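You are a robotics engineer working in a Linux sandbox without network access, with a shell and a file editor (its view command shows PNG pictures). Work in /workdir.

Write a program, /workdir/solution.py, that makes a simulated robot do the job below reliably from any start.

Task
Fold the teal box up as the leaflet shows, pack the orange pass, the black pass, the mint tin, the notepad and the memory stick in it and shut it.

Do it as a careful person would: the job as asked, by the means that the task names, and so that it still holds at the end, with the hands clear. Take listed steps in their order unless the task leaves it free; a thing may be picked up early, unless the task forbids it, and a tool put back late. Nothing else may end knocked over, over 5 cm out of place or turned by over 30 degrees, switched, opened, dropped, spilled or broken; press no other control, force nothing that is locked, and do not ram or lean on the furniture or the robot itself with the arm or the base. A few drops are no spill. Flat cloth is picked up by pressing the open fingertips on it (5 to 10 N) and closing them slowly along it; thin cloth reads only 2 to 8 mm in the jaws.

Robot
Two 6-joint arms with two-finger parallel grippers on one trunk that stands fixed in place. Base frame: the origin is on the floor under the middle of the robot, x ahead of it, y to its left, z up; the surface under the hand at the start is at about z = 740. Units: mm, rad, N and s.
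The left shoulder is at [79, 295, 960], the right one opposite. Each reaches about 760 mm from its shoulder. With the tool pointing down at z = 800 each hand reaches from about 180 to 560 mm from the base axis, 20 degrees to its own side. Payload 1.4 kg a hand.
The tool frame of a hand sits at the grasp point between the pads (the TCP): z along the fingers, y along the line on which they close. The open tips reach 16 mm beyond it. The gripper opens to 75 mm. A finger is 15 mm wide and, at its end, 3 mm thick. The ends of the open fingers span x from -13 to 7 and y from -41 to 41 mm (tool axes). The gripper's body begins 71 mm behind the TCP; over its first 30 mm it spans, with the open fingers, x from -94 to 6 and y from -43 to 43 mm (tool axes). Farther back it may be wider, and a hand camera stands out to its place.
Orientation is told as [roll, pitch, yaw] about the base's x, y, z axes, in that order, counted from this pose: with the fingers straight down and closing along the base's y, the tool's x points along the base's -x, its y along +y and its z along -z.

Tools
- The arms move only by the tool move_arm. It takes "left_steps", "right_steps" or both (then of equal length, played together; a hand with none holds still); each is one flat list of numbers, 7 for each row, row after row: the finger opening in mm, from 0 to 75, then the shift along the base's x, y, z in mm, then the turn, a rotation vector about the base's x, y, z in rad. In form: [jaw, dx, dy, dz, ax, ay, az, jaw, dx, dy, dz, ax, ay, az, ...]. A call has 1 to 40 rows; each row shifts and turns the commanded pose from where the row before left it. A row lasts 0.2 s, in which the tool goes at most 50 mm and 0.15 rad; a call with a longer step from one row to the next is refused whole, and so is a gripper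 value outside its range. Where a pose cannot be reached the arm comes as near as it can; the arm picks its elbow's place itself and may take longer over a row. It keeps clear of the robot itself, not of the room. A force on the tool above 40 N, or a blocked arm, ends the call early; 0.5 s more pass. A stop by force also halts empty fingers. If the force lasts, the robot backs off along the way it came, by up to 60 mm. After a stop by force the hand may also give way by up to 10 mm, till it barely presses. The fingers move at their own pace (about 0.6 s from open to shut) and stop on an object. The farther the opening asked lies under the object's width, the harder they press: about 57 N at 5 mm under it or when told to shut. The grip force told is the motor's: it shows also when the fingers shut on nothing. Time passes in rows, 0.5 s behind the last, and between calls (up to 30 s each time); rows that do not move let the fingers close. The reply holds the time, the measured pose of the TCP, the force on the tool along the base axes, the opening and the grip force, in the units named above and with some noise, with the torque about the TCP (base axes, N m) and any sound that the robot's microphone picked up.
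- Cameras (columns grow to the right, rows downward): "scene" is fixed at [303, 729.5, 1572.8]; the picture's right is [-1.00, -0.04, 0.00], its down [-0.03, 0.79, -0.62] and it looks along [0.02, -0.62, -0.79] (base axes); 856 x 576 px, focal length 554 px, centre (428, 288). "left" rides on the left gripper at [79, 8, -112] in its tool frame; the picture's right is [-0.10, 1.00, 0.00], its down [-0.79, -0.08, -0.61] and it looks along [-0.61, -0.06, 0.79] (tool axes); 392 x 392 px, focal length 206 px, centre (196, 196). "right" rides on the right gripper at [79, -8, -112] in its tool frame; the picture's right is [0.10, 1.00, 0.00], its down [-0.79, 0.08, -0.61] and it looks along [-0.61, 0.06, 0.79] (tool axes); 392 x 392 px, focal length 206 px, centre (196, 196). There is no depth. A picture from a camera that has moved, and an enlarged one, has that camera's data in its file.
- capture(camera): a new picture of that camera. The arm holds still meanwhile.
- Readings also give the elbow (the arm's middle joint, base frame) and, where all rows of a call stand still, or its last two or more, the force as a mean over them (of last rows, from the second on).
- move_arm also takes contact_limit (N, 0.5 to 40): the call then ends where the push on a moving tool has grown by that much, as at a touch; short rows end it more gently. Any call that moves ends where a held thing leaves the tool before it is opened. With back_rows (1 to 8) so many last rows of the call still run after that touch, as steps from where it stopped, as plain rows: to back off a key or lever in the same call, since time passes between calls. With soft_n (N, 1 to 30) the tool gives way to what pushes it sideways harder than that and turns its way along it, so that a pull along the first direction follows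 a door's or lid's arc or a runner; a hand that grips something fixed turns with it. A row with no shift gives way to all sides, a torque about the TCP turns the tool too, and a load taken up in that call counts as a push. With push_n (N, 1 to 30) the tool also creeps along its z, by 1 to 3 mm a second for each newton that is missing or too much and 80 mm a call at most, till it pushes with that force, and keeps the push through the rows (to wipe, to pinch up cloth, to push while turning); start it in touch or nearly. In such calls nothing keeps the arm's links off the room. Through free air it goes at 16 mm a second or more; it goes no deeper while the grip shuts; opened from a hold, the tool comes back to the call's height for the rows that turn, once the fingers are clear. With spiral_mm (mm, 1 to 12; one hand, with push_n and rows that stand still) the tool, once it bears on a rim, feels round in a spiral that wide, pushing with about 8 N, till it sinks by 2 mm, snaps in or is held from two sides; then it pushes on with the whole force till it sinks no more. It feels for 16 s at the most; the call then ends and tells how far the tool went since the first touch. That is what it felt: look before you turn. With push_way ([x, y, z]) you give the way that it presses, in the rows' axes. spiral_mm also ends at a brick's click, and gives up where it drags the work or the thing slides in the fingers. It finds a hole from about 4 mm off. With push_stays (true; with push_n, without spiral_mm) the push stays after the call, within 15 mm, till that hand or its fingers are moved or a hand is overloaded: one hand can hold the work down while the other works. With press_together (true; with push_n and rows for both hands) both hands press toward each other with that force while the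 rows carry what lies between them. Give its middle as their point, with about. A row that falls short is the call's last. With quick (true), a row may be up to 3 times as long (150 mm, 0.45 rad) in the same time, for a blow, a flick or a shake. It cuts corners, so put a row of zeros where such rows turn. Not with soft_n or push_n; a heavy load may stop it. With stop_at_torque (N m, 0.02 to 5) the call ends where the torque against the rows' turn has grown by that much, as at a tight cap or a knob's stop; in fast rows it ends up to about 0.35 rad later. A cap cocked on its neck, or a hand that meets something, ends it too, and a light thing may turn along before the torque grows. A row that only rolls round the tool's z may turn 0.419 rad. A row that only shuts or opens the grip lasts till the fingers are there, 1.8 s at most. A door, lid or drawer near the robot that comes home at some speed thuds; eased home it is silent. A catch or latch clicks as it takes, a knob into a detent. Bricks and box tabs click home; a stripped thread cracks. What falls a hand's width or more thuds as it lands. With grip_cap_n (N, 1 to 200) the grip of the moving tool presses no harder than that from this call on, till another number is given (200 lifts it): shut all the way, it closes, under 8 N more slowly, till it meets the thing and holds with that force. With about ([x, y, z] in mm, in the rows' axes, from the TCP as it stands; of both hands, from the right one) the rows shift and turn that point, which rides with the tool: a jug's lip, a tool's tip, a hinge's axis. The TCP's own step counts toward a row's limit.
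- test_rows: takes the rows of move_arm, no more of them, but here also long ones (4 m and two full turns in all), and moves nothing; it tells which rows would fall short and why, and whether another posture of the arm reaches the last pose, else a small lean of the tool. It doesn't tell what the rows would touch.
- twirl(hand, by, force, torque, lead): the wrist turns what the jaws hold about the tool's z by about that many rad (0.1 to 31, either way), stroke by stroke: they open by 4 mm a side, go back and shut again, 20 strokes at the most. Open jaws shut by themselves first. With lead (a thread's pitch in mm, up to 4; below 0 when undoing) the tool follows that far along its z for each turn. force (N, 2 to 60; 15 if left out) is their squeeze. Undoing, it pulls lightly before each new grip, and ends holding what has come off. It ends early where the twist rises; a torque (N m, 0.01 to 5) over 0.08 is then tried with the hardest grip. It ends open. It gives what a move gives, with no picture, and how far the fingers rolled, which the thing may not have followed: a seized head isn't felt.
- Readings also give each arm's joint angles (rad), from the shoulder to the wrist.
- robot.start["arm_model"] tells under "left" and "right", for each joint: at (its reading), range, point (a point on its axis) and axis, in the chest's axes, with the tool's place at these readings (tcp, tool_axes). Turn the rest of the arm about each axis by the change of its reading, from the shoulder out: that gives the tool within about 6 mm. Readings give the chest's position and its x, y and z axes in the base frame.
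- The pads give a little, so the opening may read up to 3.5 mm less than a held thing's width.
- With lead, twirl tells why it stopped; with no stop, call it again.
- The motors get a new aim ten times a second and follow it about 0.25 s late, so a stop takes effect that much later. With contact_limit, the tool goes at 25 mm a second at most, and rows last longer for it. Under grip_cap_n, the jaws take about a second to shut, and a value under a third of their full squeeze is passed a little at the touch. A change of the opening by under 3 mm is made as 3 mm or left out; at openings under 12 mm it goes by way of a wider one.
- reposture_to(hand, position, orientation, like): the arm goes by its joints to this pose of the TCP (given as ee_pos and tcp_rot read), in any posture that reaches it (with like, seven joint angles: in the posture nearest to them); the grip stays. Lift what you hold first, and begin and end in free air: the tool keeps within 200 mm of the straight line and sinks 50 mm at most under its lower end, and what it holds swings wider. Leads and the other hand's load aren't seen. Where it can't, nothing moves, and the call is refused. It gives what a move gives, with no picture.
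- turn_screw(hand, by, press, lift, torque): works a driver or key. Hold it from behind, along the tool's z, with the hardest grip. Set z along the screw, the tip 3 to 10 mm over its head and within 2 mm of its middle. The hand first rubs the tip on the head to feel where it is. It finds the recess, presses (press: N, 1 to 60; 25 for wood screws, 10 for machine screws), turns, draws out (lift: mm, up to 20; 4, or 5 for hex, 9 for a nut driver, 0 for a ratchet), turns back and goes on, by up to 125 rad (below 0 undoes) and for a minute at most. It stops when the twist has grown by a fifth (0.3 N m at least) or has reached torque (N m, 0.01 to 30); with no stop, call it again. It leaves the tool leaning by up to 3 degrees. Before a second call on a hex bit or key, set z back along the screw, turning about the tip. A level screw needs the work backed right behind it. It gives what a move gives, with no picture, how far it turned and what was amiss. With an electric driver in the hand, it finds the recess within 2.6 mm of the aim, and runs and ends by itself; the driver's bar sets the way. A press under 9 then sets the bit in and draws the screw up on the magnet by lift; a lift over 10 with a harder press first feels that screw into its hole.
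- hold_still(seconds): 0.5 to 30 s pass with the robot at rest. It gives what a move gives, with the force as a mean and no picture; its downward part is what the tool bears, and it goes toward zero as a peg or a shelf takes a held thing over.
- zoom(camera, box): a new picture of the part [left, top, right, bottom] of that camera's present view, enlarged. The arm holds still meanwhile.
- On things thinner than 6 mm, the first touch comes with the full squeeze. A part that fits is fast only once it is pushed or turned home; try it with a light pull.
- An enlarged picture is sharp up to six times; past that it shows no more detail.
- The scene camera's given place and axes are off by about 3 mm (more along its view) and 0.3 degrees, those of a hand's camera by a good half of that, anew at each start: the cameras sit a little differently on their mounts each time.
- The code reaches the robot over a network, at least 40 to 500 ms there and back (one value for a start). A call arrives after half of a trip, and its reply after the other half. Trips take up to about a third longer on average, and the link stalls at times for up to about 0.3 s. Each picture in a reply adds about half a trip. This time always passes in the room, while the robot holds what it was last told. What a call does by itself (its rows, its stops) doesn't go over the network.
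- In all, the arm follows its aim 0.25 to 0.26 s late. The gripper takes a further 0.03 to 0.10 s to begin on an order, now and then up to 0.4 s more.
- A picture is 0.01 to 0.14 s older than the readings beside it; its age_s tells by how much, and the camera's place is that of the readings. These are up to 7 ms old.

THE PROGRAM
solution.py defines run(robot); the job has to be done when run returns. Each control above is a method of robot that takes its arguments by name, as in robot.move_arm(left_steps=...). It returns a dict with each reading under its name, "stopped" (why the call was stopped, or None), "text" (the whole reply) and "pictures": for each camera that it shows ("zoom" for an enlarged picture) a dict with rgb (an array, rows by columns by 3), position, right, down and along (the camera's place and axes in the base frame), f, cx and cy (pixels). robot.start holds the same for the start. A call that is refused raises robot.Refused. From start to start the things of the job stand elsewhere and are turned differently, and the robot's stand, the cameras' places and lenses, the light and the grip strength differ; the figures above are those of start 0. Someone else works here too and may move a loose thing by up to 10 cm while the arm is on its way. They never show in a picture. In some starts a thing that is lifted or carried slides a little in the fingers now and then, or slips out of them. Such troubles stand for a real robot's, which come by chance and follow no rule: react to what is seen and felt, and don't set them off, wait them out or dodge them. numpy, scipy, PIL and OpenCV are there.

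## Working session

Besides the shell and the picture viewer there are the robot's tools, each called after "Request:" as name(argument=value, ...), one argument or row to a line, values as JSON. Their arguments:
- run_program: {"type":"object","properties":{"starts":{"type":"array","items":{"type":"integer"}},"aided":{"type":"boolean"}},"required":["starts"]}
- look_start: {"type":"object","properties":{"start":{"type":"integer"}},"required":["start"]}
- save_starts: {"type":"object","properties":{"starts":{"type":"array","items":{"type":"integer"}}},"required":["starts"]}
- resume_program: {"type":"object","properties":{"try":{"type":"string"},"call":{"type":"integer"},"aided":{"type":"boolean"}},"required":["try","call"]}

Start 0 reads:
clock: 0.0
left_ee_pos: [382.3, 203.7, 951.1]
left_tcp_rot: [-0.005, 0.004, 0.0]
left_contact_force: [-0.2, 0.8, 0.2]
left_moment: [-0.02, -0.02, 0.01]
left_grip_width: 74.9
left_grip_force: 0.0
left_joint angles: [0.255, 0.417, 0.0, 1.435, 1.292, 1.564, 0.255]
left_elbow: [182.9, 268.0, 1201.1]
right_ee_pos: [249.6, -104.0, 1008.0]
right_tcp_rot: [-0.005, 0.016, 0.01]
right_contact_force: [-0.3, 0.2, 0.2]
right_moment: [-0.02, 0.02, -0.02]
right_grip_width: 74.9
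right_grip_force: 0.1
right_joint angles: [0.696, 0.145, 0.0, 1.562, 1.45, 1.566, 0.686]
right_elbow: [103.8, -263.1, 1221.0]
chest position: [-0.1, 0.0, 960.0]
chest axes: [[1.0, 0.0, 0.0], [0.0, 1.0, 0.0], [0.0, 0.0, 1.0]]
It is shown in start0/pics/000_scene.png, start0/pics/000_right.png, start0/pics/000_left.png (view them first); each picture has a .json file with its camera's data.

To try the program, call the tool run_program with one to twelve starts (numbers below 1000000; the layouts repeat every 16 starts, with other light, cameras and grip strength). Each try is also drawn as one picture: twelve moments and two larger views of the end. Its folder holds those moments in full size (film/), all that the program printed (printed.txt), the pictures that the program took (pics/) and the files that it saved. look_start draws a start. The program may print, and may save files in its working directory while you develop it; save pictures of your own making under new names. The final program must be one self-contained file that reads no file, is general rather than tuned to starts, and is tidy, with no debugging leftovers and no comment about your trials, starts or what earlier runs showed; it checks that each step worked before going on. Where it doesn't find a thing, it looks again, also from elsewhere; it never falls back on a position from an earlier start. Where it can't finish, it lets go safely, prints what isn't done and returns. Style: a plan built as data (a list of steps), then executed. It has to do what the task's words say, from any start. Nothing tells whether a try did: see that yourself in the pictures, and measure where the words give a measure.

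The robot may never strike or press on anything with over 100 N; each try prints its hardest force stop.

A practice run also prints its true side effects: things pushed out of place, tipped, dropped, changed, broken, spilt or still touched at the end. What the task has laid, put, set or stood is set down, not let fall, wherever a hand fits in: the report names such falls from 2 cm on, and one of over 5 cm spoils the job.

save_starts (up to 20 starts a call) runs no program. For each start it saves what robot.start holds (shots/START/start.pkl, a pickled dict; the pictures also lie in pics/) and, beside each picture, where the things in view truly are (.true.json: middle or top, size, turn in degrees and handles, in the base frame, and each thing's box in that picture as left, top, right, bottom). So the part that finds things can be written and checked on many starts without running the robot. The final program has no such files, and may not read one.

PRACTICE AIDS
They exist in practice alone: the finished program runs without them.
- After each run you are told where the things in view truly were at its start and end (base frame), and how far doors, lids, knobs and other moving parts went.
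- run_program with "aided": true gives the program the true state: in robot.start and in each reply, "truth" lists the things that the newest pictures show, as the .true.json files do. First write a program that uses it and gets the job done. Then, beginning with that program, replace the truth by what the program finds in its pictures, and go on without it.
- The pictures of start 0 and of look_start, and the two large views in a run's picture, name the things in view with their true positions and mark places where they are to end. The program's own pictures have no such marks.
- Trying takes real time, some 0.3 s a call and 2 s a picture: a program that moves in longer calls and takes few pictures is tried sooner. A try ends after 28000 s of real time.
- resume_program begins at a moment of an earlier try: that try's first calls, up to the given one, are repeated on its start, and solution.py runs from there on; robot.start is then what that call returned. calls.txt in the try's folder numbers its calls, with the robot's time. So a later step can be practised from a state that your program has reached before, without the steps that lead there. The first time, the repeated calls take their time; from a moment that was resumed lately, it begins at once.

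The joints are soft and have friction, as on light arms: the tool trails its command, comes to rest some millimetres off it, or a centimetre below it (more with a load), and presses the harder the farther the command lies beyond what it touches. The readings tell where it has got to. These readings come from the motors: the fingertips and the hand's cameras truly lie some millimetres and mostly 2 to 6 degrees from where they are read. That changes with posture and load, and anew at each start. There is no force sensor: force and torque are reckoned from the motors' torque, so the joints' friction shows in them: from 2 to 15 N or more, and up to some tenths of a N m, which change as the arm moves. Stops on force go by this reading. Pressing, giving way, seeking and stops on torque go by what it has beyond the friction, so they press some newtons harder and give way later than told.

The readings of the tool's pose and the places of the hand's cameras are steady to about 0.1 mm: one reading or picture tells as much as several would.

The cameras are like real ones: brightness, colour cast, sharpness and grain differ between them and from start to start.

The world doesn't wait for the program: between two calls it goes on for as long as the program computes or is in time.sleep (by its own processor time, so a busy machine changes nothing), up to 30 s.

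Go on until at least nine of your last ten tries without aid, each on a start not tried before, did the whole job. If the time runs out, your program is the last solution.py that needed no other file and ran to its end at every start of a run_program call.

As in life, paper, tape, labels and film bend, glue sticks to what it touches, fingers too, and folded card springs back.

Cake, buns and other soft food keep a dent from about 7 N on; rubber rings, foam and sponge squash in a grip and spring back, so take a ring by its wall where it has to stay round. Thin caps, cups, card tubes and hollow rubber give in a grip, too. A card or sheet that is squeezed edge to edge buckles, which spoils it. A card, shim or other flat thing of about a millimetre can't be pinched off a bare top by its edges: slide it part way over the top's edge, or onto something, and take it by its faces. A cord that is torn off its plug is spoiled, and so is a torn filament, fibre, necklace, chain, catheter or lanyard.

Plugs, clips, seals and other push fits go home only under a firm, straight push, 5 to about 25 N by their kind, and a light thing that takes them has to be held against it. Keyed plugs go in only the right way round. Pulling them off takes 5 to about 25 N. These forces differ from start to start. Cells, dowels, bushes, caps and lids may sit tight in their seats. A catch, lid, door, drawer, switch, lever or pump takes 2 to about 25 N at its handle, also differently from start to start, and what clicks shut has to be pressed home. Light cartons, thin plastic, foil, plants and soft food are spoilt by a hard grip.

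```bash
cd /workdir; ls -laR . | head -50; cat start0/pics/*.json; nproc; free -g; python3 --version
```

```text
.:
total 16
drwxr-xr-x  4 agent agent 4096 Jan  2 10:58 .
drwxr-xr-x 22 root  root  4096 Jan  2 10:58 ..
drwxr-xr-x  2 agent agent 4096 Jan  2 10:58 pics
drwxr-xr-x  3 agent agent 4096 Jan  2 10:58 start0

./pics:
total 8
drwxr-xr-x 2 agent agent 4096 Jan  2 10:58 .
drwxr-xr-x 4 agent agent 4096 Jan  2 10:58 ..

./start0:
total 12
drwxr-xr-x 3 agent agent 4096 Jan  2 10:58 .
drwxr-xr-x 4 agent agent 4096 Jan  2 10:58 ..
drwxr-xr-x 2 agent agent 4096 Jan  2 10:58 pics

./start0/pics:
total 1180
drwxr-xr-x 2 agent agent   4096 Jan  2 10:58 .
drwxr-xr-x 3 agent agent   4096 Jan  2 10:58 ..
-rw-r--r-- 1 agent agent    198 Jan  1  1970 000_left.json
-rw-r--r-- 1 agent agent 200956 Jan  1  1970 000_left.png
-rw-r--r-- 1 agent agent    196 Jan  1  1970 000_right.json
-rw-r--r-- 1 agent agent 242642 Jan  1  1970 000_right.png
-rw-r--r-- 1 agent agent    195 Jan  1  1970 000_scene.json
-rw-r--r-- 1 agent agent 737200 Jan  1  1970 000_scene.png
{"position": [303.0, 211.4, 1063.0], "right": [0.0987, 0.9951, -0.0057], "down": [0.7895, -0.0749, 0.6091], "along": [0.6057, -0.0647, -0.7931], "f": 205.7, "cx": 196.0, "cy": 196.0, "age_s": 0.038}{"position": [171.3, -111.3, 1120.4], "right": [-0.1064, 0.9943, -0.0039], "down": [0.796, 0.0875, 0.599], "along": [0.5959, 0.0606, -0.8008], "f": 205.7, "cx": 196.0, "cy": 196.0, "age_s": 0.025}{"position": [303.0, 729.5, 1572.8], "right": [-0.9993, -0.0379, 0.0], "down": [-0.0298, 0.786, -0.6175], "along": [0.0234, -0.617, -0.7866], "f": 553.9, "cx": 428.0, "cy": 288.0, "age_s": 0.069}2
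               total        used        free      shared  buff/cache   available
Mem:               3           0           3           0           0           3
Swap:              0           0           0
Python 3.13.15
```

View /workdir/start0/pics/000_scene.png

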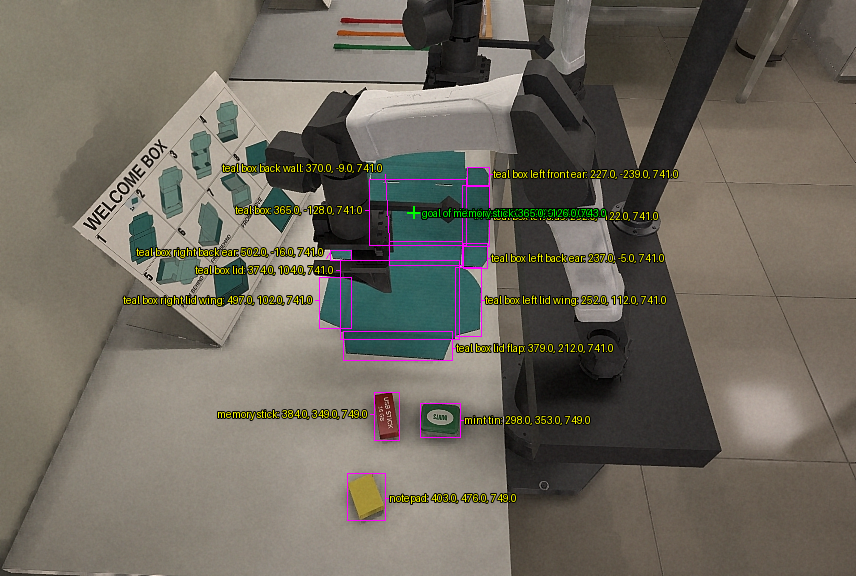

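View /workdir/start0/pics/000_right.png

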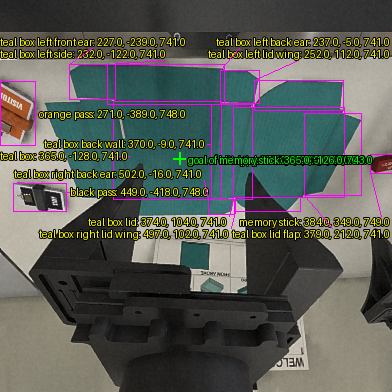

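View /workdir/start0/pics/000_left.png

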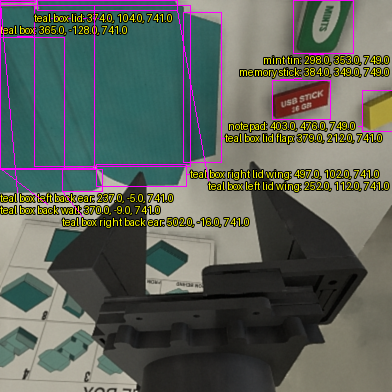

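Request:
save_starts(
  starts=[0,1,2,3,4,5,6,7,8,9,10,11,12,13,14,15],
)

```text
shots/0: start.pkl, pics/000_scene.true.json, pics/000_right.true.json, pics/000_left.true.json
shots/1: start.pkl, pics/000_scene.true.json, pics/000_right.true.json, pics/000_left.true.json
shots/2: start.pkl, pics/000_scene.true.json, pics/000_right.true.json, pics/000_left.true.json
shots/3: start.pkl, pics/000_scene.true.json, pics/000_right.true.json, pics/000_left.true.json
shots/4: start.pkl, pics/000_scene.true.json, pics/000_right.true.json, pics/000_left.true.json
shots/5: start.pkl, pics/000_scene.true.json, pics/000_right.true.json, pics/000_left.true.json
shots/6: start.pkl, pics/000_scene.true.json, pics/000_right.true.json, pics/000_left.true.json
shots/7: start.pkl, pics/000_scene.true.json, pics/000_right.true.json, pics/000_left.true.json
shots/8: start.pkl, pics/000_scene.true.json, pics/000_right.true.json, pics/000_left.true.json
shots/9: start.pkl, pics/000_scene.true.json, pics/000_right.true.json, pics/000_left.true.json
shots/10: start.pkl, pics/000_scene.true.json, pics/000_right.true.json, pics/000_left.true.json
shots/11: start.pkl, pics/000_scene.true.json, pics/000_right.true.json, pics/000_left.true.json
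shots/12: start.pkl, pics/000_scene.true.json, pics/000_right.true.json, pics/000_left.true.json
shots/13: start.pkl, pics/000_scene.true.json, pics/000_right.true.json, pics/000_left.true.json
shots/14: start.pkl, pics/000_scene.true.json, pics/000_right.true.json, pics/000_left.true.json
shots/15: start.pkl, pics/000_scene.true.json, pics/000_right.true.json, pics/000_left.true.json
```

```bash
cd /workdir; ls -R shots | head -40; cat shots/0/pics/*scene*.true.json; python3 -c "
import pickle
d=pickle.load(open('shots/0/start.pkl','rb'))
for k,v in d.items():
    if k=='pictures':
        for c,p in v.items(): print(c,{a:(b if a!='rgb' else b.shape) for a,b in p.items()})
    else: print(k,repr(v))
"; pip list 2>/dev/null
```

```text
shots:
0
1
10
11
12
13
14
15
2
3
4
5
6
7
8
9

shots/0:
pics
start.pkl

shots/0/pics:
000_left.json
000_left.png
000_left.true.json
000_right.json
000_right.png
000_right.true.json
000_scene.json
000_scene.png
000_scene.true.json

shots/1:
pics
start.pkl

shots/1/pics:
000_left.json
000_left.png
{"time_s": 0.0, "things": [{"name": "teal box", "centre": [365.0, -128.0, 741.0], "size": [213.0, 183.0, 3.0], "yaw": -2.0, "tilt": 0, "foot_top_z": [740.0, 743.0], "box": [369, 179, 466, 245]}, {"name": "orange pass", "centre": [271.0, -389.0, 748.0], "size": [68.0, 94.0, 17.0], "yaw": -129.0, "tilt": 0, "foot_top_z": [740.0, 757.0]}, {"name": "teal box inside", "top": [365.0, -126.0, 743.0], "size": [186.0, 146.0], "yaw": -2.0}, {"name": "black pass", "centre": [449.0, -418.0, 748.0], "size": [68.0, 94.0, 17.0], "yaw": 164.0, "tilt": 0, "foot_top_z": [740.0, 757.0]}, {"name": "mint tin", "centre": [298.0, 353.0, 749.0], "size": [61.0, 47.0, 19.0], "yaw": -4.0, "tilt": 0, "foot_top_z": [740.0, 759.0], "box": [420, 403, 460, 437]}, {"name": "notepad",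 "centre": [403.0, 476.0, 749.0], "size": [51.0, 38.0, 18.0], "yaw": -64.0, "tilt": 0, "foot_top_z": [740.0, 758.0], "box": [347, 473, 385, 520]}, {"name": "memory stick", "centre": [384.0, 349.0, 749.0], "size": [70.0, 30.0, 18.0], "yaw": 103.0, "tilt": 0, "foot_top_z": [740.0, 758.0], "box": [374, 392, 399, 440]}, {"name": "teal box lid flap", "centre": [379.0, 212.0, 741.0], "handles": [[380.0, 227.0, 741.0]], "moves": "turns", "axis": [1.0, -0.04, 0.0], "pivot": [378.0, 190.0, 741.0], "now": 0.0, "shut_open": [90.0, 0.0], "box": [343, 331, 452, 360]}, {"name": "teal box lid", "centre": [374.0, 104.0, 741.0], "moves": "turns", "axis": [1.0, -0.04, 0.0], "pivot": [371.0, 17.0, 741.0], "now": 0.0, "shut_open": [90.0, 0.0], "box": [340, 260, 459, 339]}, {"name": "teal box right lid wing", "centre": [497.0, 102.0, 741.0], "handles": [[514.0, 113.0, 741.0]], "moves": "turns", "axis": [-0.04, -1.0, 0.0], "pivot": [476.0, 99.0, 741.0], "now": 0.0, "shut_open": [90.0, 0.0], "box": [319, 277, 351, 328]}, {"name": "teal box left lid wing", "centre": [252.0, 112.0, 741.0], "handles": [[236.0, 125.0, 741.0]], "moves": "turns", "axis": [0.04, 1.0, 0.0], "pivot": [272.0, 108.0, 741.0], "now": 0.0, "shut_open": [90.0, 0.0], "box": [455, 267, 481, 336]}, {"name": "teal box left side", "centre": [232.0, -122.0, 741.0], "moves": "turns", "axis": [0.04, 1.0, 0.0], "pivot": [258.0, -123.0, 741.0], "now": 0.0, "shut_open": [90.0, 0.0], "box": [462, 185, 489, 246]}, {"name": "teal box left back ear", "centre": [237.0, -5.0, 741.0], "handles": [[248.0, 18.0, 741.0]], "moves": "turns", "axis": [1.0, -0.04, 0.0], "pivot": [235.0, -34.0, 741.0], "now": 0.0, "shut_open": [90.0, 0.0], "box": [463, 243, 487, 268]}, {"name": "teal box back wall", "centre": [370.0, -9.0, 741.0], "moves": "turns", "axis":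 [1.0, -0.04, 0.0], "pivot": [368.0, -36.0, 741.0], "now": -0.0, "shut_open": [90.0, 0.0], "box": [389, 241, 462, 265]}, {"name": "teal box left front ear", "centre": [227.0, -239.0, 741.0], "handles": [[236.0, -262.0, 741.0]], "moves": "turns", "axis": [-1.0, 0.04, 0.0], "pivot": [227.0, -210.0, 741.0], "now": -0.0, "shut_open": [90.0, 0.0], "box": [467, 167, 489, 186]}, {"name": "teal box right back ear", "centre": [502.0, -16.0, 741.0], "handles": [[499.0, 7.0, 741.0]], "moves": "turns", "axis": [1.0, -0.04, 0.0], "pivot": [502.0, -45.0, 741.0], "now": 0.0, "shut_open": [90.0, 0.0], "box": [330, 250, 351, 260]}]}stopped None
text 'clock: 0.0\nleft_ee_pos: [382.3, 203.7, 951.1]\nleft_tcp_rot: [-0.005, 0.004, 0.0]\nleft_contact_force: [-0.2, 0.8, 0.2]\nleft_moment: [-0.02, -0.02, 0.01]\nleft_grip_width: 74.9\nleft_grip_force: 0.0\nleft_joint angles: [0.255, 0.417, 0.0, 1.435, 1.292, 1.564, 0.255]\nleft_elbow: [182.9, 268.0, 1201.1]\nright_ee_pos: [249.6, -104.0, 1008.0]\nright_tcp_rot: [-0.005, 0.016, 0.01]\nright_contact_force: [-0.3, 0.2, 0.2]\nright_moment: [-0.02, 0.02, -0.02]\nright_grip_width: 74.9\nright_grip_force: 0.1\nright_joint angles: [0.696, 0.145, 0.0, 1.562, 1.45, 1.566, 0.686]\nright_elbow: [103.8, -263.1, 1221.0]\nchest position: [-0.1, 0.0, 960.0]\nchest axes: [[1.0, 0.0, 0.0], [0.0, 1.0, 0.0], [0.0, 0.0, 1.0]]'
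clock 0.0
left_ee_pos [382.3, 203.7, 951.1]
left_tcp_rot [-0.005, 0.004, 0.0]
left_contact_force [-0.2, 0.8, 0.2]
left_moment [-0.02, -0.02, 0.01]
left_grip_width 74.9
left_grip_force 0.0
left_joint angles [0.255, 0.417, 0.0, 1.435, 1.292, 1.564, 0.255]
left_elbow [182.9, 268.0, 1201.1]
right_ee_pos [249.6, -104.0, 1008.0]
right_tcp_rot [-0.005, 0.016, 0.01]
right_contact_force [-0.3, 0.2, 0.2]
right_moment [-0.02, 0.02, -0.02]
right_grip_width 74.9
right_grip_force 0.1
right_joint angles [0.696, 0.145, 0.0, 1.562, 1.45, 1.566, 0.686]
right_elbow [103.8, -263.1, 1221.0]
chest position [-0.1, 0.0, 960.0]
chest axes [[1.0, 0.0, 0.0], [0.0, 1.0, 0.0], [0.0, 0.0, 1.0]]
scene {'position': array([ 303. ,  729.5, 1572.8]), 'right': array([-0.9993, -0.0379,  0.    ]), 'down': array([-0.0298,  0.786 , -0.6175]), 'along': array([ 0.0234, -0.617 , -0.7866]), 'f': 553.9, 'cx': 428.0, 'cy': 288.0, 'age_s': 0.069, 'rgb': (576, 856, 3)}
right {'position': array([ 171.3, -111.3, 1120.4]), 'right': array([-0.1064,  0.9943, -0.0039]), 'down': array([0.796 , 0.0875, 0.599 ]), 'along': array([ 0.5959,  0.0606, -0.8008]), 'f': 205.7, 'cx': 196.0, 'cy': 196.0, 'age_s': 0.025, 'rgb': (392, 392, 3)}
left {'position': array([ 303. ,  211.4, 1063. ]), 'right': array([ 0.0987,  0.9951, -0.0057]), 'down': array([ 0.7895, -0.0749,  0.6091]), 'along': array([ 0.6057, -0.0647, -0.7931]), 'f': 205.7, 'cx': 196.0, 'cy': 196.0, 'age_s': 0.038, 'rgb': (392, 392, 3)}
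arm_model {'left': {'at': [0.25429, 0.41713, 0.0, 1.43431, 1.29189, 1.56469, 0.25412], 'range': [[-2.58309, 3.01942], [-1.53589, 2.05949], [0.0, 0.0], [0.03491, 3.05433], [-1.53589, 1.53589], [0.03491, 3.10669], [-2.05949, 2.05949]], 'point': [[60.0, 300.0, -40.9], [79.4, 294.9, 0.0], [79.4, 294.9, 0.0], [182.9, 268.0, 241.4], [426.8, 204.6, 231.1], [464.9, 194.7, 157.1], [426.6, 204.5, 121.8]], 'axis': [[0.0, 0.0, -1.0], [0.2516, 0.9678, 0.0], [0.0, 0.0, 0.0], [0.2516, 0.9678, 0.0], [0.2516, 0.9678, 0.0], [0.9678, -0.2516, -0.0019], [0.0033, 0.0055, 1.0]], 'slides': [False, False, False, False, False, False, False], 'tcp': [382.1, 203.8, -9.0], 'tool_axes': [[-1.0, 0.0003, 0.0033], [0.0002, 1.0, -0.0055], [-0.0033, -0.0055, -1.0]]}, 'right': {'at': [0.69674, 0.14434, 0.0, 1.56207, 1.45019, 1.56556, 0.68679], 'range': [[-2.58309, 3.01942], [-1.53589, 2.05949], [0.0, 0.0], [0.03491, 3.05433], [-1.53589, 1.53589], [0.03491, 3.10669], [-2.05949, 2.05949]], 'point': [[60.0, -300.0, -40.9], [75.3, -287.1, 0.0], [75.3, -287.1, 0.0], [104.5, -262.8, 261.3], [296.9, -101.8, 287.6], [326.3, -77.2, 213.0], [295.5, -102.7, 178.3]], 'axis': [[0.0, 0.0, 1.0], [-0.6417, 0.767, 0.0], [0.0, 0.0, 0.0], [-0.6417, 0.767, 0.0], [-0.6417, 0.767, 0.0], [-0.7669, -0.6416, 0.0151], [-0.015, -0.0057, -0.9999]], 'slides': [False, False, False, False, False, False, False], 'tcp': [249.5, -103.9, 48.0], 'tool_axes': [[-0.9998, -0.0099, 0.015], [-0.0099, 0.9999, -0.0056], [-0.015, -0.0057, -0.9999]]}}
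```

```bash
cd /workdir; cat > /tmp/m.py <<'E'
import pickle, numpy as np, cv2, json
from PIL import Image
ims=[]
for s in range(16):
    d=pickle.load(open(f'shots/{s}/start.pkl','rb'))
    im=d['pictures']['scene']['rgb']
    print(s, im.shape, d['pictures']['scene']['position'], d['pictures']['scene']['f'], d['left_ee_pos'], d['right_ee_pos'], d['chest position'])
    im=cv2.resize(im,(856,576)); cv2.putText(im,str(s),(5,30),0,1,(255,0,0),2)
    ims.append(im)
for k in range(4):
    a=ims[4*k:4*k+4]
    Image.fromarray(np.vstack([np.hstack(a[:2]),np.hstack(a[2:])])).save(f'/tmp/all{k}.png')
for s in range(16):
    T={}
    for c in ['scene','left','right']:
        for t in json.load(open(f'shots/{s}/pics/000_{c}.true.json'))['things']: T[t['name']]=t
    print('---',s)
    for n,t in T.items():
        if 'moves' not in t: print('  ',n,t.get('centre',t.get('top')),t['size'],t['yaw'])
E
python3 /tmp/m.py
```

```text
0 (576, 856, 3) [ 303.   729.5 1572.8] 553.9 [382.3, 203.7, 951.1] [249.6, -104.0, 1008.0] [-0.1, 0.0, 960.0]
1 (576, 856, 3) [  99.9  118.4 1867.7] 609.6 [290.8, 163.7, 1005.6] [287.2, -425.1, 1005.1] [0.1, 0.1, 959.8]
2 (576, 856, 3) [ 212.4  211.2 1845.5] 647.4 [266.6, 461.2, 995.5] [321.9, -528.2, 952.2] [0.0, 0.2, 960.1]
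3 (576, 856, 3) [ 236.5  176.6 1850.5] 405.0 [267.6, 57.5, 951.8] [299.2, -256.1, 1006.3] [-0.2, -0.0, 960.1]
4 (576, 856, 3) [ 198.7  308.8 1811.4] 579.1 [304.0, 552.5, 952.6] [308.0, -129.1, 952.0] [0.1, 0.1, 959.9]
5 (576, 856, 3) [  67.2 -143.4 1857.5] 629.1 [309.9, 242.6, 1010.9] [360.0, -474.9, 952.0] [-0.2, -0.0, 960.0]
6 (576, 856, 3) [  15.8  242.  2178.7] 791.3 [302.7, 253.4, 988.5] [376.3, -446.7, 950.3] [-0.2, 0.0, 960.1]
7 (576, 856, 3) [ 127.1  -36.8 1899.4] 620.7 [302.5, 557.7, 951.6] [277.7, -438.9, 990.2] [-0.0, -0.0, 960.1]
8 (576, 856, 3) [  64.8  -23.1 1845.4] 578.4 [312.8, 113.2, 951.5] [283.6, -176.6, 992.7] [-0.0, -0.1, 959.9]
9 (576, 856, 3) [  64.9  926.  1199.2] 791.3 [341.4, 199.3, 980.2] [266.0, -63.9, 989.1] [-0.3, 0.1, 960.0]
10 (576, 856, 3) [ 270.1  453.3 1815.2] 469.5 [275.1, 281.5, 951.9] [272.6, 5.5, 951.7] [0.0, 0.1, 959.9]
11 (576, 856, 3) [ -85.3  341.  2150. ] 791.3 [331.6, 215.7, 951.2] [266.9, -59.1, 978.9] [-0.1, -0.1, 960.1]
12 (576, 856, 3) [  71.5  177.7 2192.8] 791.3 [357.4, 167.5, 951.3] [293.3, -158.1, 1010.7] [0.2, 0.0, 960.0]
13 (576, 856, 3) [ 114.   216.3 1864.5] 753.8 [303.4, 140.7, 1002.6] [294.6, -156.6, 1008.2] [0.0, -0.3, 959.9]
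14 (576, 856, 3) [-196.4 1261.2 1299.8] 791.3 [356.1, 257.0, 950.9] [269.2, -44.9, 950.8] [0.0, 0.2, 959.8]
15 (576, 856, 3) [  -6.8   93.5 2193.9] 791.3 [309.9, 120.8, 952.6] [315.6, -104.5, 978.3] [-0.0, -0.0, 959.9]
--- 0
   teal box [365.0, -128.0, 741.0] [213.0, 183.0, 3.0] -2.0
   orange pass [271.0, -389.0, 748.0] [68.0, 94.0, 17.0] -129.0
   teal box inside [365.0, -126.0, 743.0] [186.0, 146.0] -2.0
   black pass [449.0, -418.0, 748.0] [68.0, 94.0, 17.0] 164.0
   mint tin [298.0, 353.0, 749.0] [61.0, 47.0, 19.0] -4.0
   notepad [403.0, 476.0, 749.0] [51.0, 38.0, 18.0] -64.0
   memory stick [384.0, 349.0, 749.0] [70.0, 30.0, 18.0] 103.0
--- 1
   teal box [402.0, -4.0, 741.0] [213.0, 183.0, 3.0] -7.0
   orange pass [357.0, -342.0, 748.0] [68.0, 94.0, 17.0] 148.0
   teal box inside [402.0, -2.0, 743.0] [186.0, 146.0] -7.0
   black pass [553.0, -266.0, 748.0] [68.0, 94.0, 17.0] 24.0
   mint tin [296.0, 429.0, 749.0] [61.0, 47.0, 19.0] -62.0
   notepad [418.0, 425.0, 749.0] [51.0, 38.0, 18.0] 90.0
   memory stick [639.0, 374.0, 749.0] [70.0, 30.0, 18.0] -112.0
   green lanyard head [300.0, -689.0, 795.0] [64.0, 11.0, 52.0] -90.0
--- 2
   teal box [419.0, -103.0, 741.0] [213.0, 183.0, 3.0] -3.0
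   orange pass [321.0, -409.0, 748.0] [68.0, 94.0, 17.0] 29.0
   teal box inside [419.0, -102.0, 743.0] [186.0, 146.0] -3.0
   black pass [567.0, -400.0, 748.0] [68.0, 94.0, 17.0] 39.0
   mint tin [531.0, 318.0, 749.0] [61.0, 47.0, 19.0] 171.0
   notepad [352.0, 313.0, 749.0] [51.0, 38.0, 18.0] 52.0
   memory stick [613.0, 414.0, 749.0] [70.0, 30.0, 18.0] 155.0
   green lanyard head [350.0, -789.0, 795.0] [64.0, 11.0, 52.0] -90.0
   long lanyard rest [341.0, -865.0, 765.0] [228.0, 42.0, 50.0] -90.0
--- 3
   teal box [374.0, -178.0, 741.0] [213.0, 183.0, 3.0] 15.0
   orange pass [288.0, -488.0, 748.0] [68.0, 94.0, 17.0] 118.0
   teal box inside [374.0, -176.0, 743.0] [186.0, 146.0] 15.0
   black pass [593.0, -508.0, 748.0] [68.0, 94.0, 17.0] 126.0
   mint tin [272.0, 257.0, 749.0] [61.0, 47.0, 19.0] 60.0
   notepad [374.0, 344.0, 749.0] [51.0, 38.0, 18.0] 155.0
   memory stick [613.0, 230.0, 749.0] [70.0, 30.0, 18.0] 9.0
--- 4
   teal box [522.0, -85.0, 741.0] [213.0, 183.0, 3.0] 32.0
   orange pass [418.0, -334.0, 748.0] [68.0, 94.0, 17.0] 51.0
   teal box inside [521.0, -84.0, 743.0] [186.0, 146.0] 32.0
   black pass [631.0, -383.0, 748.0] [68.0, 94.0, 17.0] 0.0
   mint tin [536.0, 287.0, 749.0] [61.0, 47.0, 19.0] -44.0
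   notepad [651.0, 494.0, 749.0] [51.0, 38.0, 18.0] -43.0
   memory stick [446.0, 491.0, 749.0] [70.0, 30.0, 18.0] 15.0
--- 5
   teal box [357.0, -60.0, 741.0] [213.0, 183.0, 3.0] 4.0
   orange pass [246.0, -398.0, 748.0] [68.0, 94.0, 17.0] 159.0
   teal box inside [357.0, -59.0, 743.0] [186.0, 146.0] 4.0
   black pass [498.0, -349.0, 748.0] [68.0, 94.0, 17.0] 16.0
   mint tin [267.0, 475.0, 749.0] [61.0, 47.0, 19.0] -72.0
   notepad [470.0, 320.0, 749.0] [51.0, 38.0, 18.0] 128.0
   memory stick [345.0, 509.0, 749.0] [70.0, 30.0, 18.0] 81.0
--- 6
   teal box [509.0, 59.0, 741.0] [213.0, 183.0, 3.0] 13.0
   orange pass [446.0, -266.0, 748.0] [68.0, 94.0, 17.0] 48.0
   teal box inside [508.0, 60.0, 743.0] [186.0, 146.0] 13.0
   black pass [682.0, -235.0, 748.0] [68.0, 94.0, 17.0] -95.0
   mint tin [541.0, 587.0, 749.0] [61.0, 47.0, 19.0] -12.0
   notepad [449.0, 536.0, 749.0] [51.0, 38.0, 18.0] -7.0
   memory stick [704.0, 374.0, 749.0] [70.0, 30.0, 18.0] 113.0
   green lanyard head [450.0, -689.0, 795.0] [64.0, 11.0, 52.0] -90.0
   long lanyard rest [441.0, -765.0, 765.0] [228.0, 42.0, 50.0] -90.0
--- 7
   teal box [475.0, -81.0, 741.0] [213.0, 183.0, 3.0] -1.0
   orange pass [337.0, -441.0, 748.0] [68.0, 94.0, 17.0] 43.0
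   teal box inside [475.0, -80.0, 743.0] [186.0, 146.0] -1.0
   black pass [495.0, -419.0, 748.0] [68.0, 94.0, 17.0] 125.0
   mint tin [306.0, 386.0, 749.0] [61.0, 47.0, 19.0] -19.0
   notepad [485.0, 536.0, 749.0] [51.0, 38.0, 18.0] 55.0
   memory stick [650.0, 455.0, 749.0] [70.0, 30.0, 18.0] 15.0
   green lanyard head [350.0, -739.0, 795.0] [64.0, 11.0, 52.0] -90.0
--- 8
   teal box [386.0, -141.0, 741.0] [213.0, 183.0, 3.0] -8.0
   orange pass [384.0, -517.0, 748.0] [68.0, 94.0, 17.0] -167.0
   teal box inside [386.0, -140.0, 743.0] [186.0, 146.0] -8.0
   black pass [596.0, -453.0, 748.0] [68.0, 94.0, 17.0] 81.0
   mint tin [267.0, 304.0, 749.0] [61.0, 47.0, 19.0] 138.0
   notepad [480.0, 345.0, 749.0] [51.0, 38.0, 18.0] -95.0
   memory stick [617.0, 251.0, 749.0] [70.0, 30.0, 18.0] -170.0
--- 9
   teal box [445.0, -4.0, 741.0] [213.0, 183.0, 3.0] -12.0
   orange pass [350.0, -358.0, 748.0] [68.0, 94.0, 17.0] -114.0
   teal box inside [445.0, -2.0, 743.0] [186.0, 146.0] -12.0
   black pass [497.0, -427.0, 748.0] [68.0, 94.0, 17.0] 24.0
   mint tin [320.0, 384.0, 749.0] [61.0, 47.0, 19.0] 46.0
   notepad [396.0, 506.0, 749.0] [51.0, 38.0, 18.0] 95.0
   memory stick [506.0, 429.0, 749.0] [70.0, 30.0, 18.0] 133.0
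--- 10
   teal box [425.0, 141.0, 741.0] [213.0, 183.0, 3.0] 143.0
   orange pass [414.0, -241.0, 748.0] [68.0, 94.0, 17.0] -172.0
   black pass [616.0, -221.0, 748.0] [68.0, 94.0, 17.0] -101.0
   mint tin [332.0, 510.0, 749.0] [61.0, 47.0, 19.0] -69.0
   notepad [540.0, 431.0, 749.0] [51.0, 38.0, 18.0] -12.0
   memory stick [427.0, 521.0, 749.0] [70.0, 30.0, 18.0] 106.0
--- 11
   teal box [326.0, -21.0, 741.0] [213.0, 183.0, 3.0] 3.0
   orange pass [248.0, -390.0, 748.0] [68.0, 94.0, 17.0] -22.0
   teal box inside [326.0, -19.0, 743.0] [186.0, 146.0] 3.0
   black pass [375.0, -315.0, 748.0] [68.0, 94.0, 17.0] -23.0
   mint tin [506.0, 480.0, 749.0] [61.0, 47.0, 19.0] 124.0
   notepad [488.0, 349.0, 749.0] [51.0, 38.0, 18.0] 118.0
   memory stick [324.0, 481.0, 749.0] [70.0, 30.0, 18.0] 124.0
--- 12
   teal box [425.0, -112.0, 741.0] [213.0, 183.0, 3.0] -9.0
   orange pass [271.0, -417.0, 748.0] [68.0, 94.0, 17.0] 86.0
   teal box inside [425.0, -110.0, 743.0] [186.0, 146.0] -9.0
   black pass [406.0, -477.0, 748.0] [68.0, 94.0, 17.0] 1.0
   mint tin [298.0, 270.0, 749.0] [61.0, 47.0, 19.0] -152.0
   notepad [304.0, 451.0, 749.0] [51.0, 38.0, 18.0] 174.0
   memory stick [446.0, 350.0, 749.0] [70.0, 30.0, 18.0] 137.0
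--- 13
   teal box [382.0, -137.0, 741.0] [213.0, 183.0, 3.0] 31.0
   orange pass [371.0, -456.0, 748.0] [68.0, 94.0, 17.0] -34.0
   teal box inside [381.0, -136.0, 743.0] [186.0, 146.0] 31.0
   black pass [572.0, -341.0, 748.0] [68.0, 94.0, 17.0] 129.0
   mint tin [492.0, 338.0, 749.0] [61.0, 47.0, 19.0] -11.0
   notepad [458.0, 226.0, 749.0] [51.0, 38.0, 18.0] -91.0
   memory stick [537.0, 448.0, 749.0] [70.0, 30.0, 18.0] -5.0
--- 14
   teal box [454.0, 42.0, 741.0] [213.0, 183.0, 3.0] -10.0
   orange pass [347.0, -234.0, 748.0] [68.0, 94.0, 17.0] 11.0
   teal box inside [454.0, 44.0, 743.0] [186.0, 146.0] -10.0
   black pass [705.0, -250.0, 748.0] [68.0, 94.0, 17.0] 34.0
   mint tin [535.0, 450.0, 749.0] [61.0, 47.0, 19.0] -5.0
   notepad [545.0, 578.0, 749.0] [51.0, 38.0, 18.0] 167.0
   memory stick [340.0, 483.0, 749.0] [70.0, 30.0, 18.0] -162.0
--- 15
   teal box [404.0, -71.0, 741.0] [213.0, 183.0, 3.0] -7.0
   orange pass [318.0, -452.0, 748.0] [68.0, 94.0, 17.0] -157.0
   teal box inside [404.0, -69.0, 743.0] [186.0, 146.0] -7.0
   black pass [483.0, -365.0, 748.0] [68.0, 94.0, 17.0] -114.0
   mint tin [320.0, 340.0, 749.0] [61.0, 47.0, 19.0] 106.0
   notepad [356.0, 465.0, 749.0] [51.0, 38.0, 18.0] 93.0
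   memory stick [400.0, 377.0, 749.0] [70.0, 30.0, 18.0] -58.0
```

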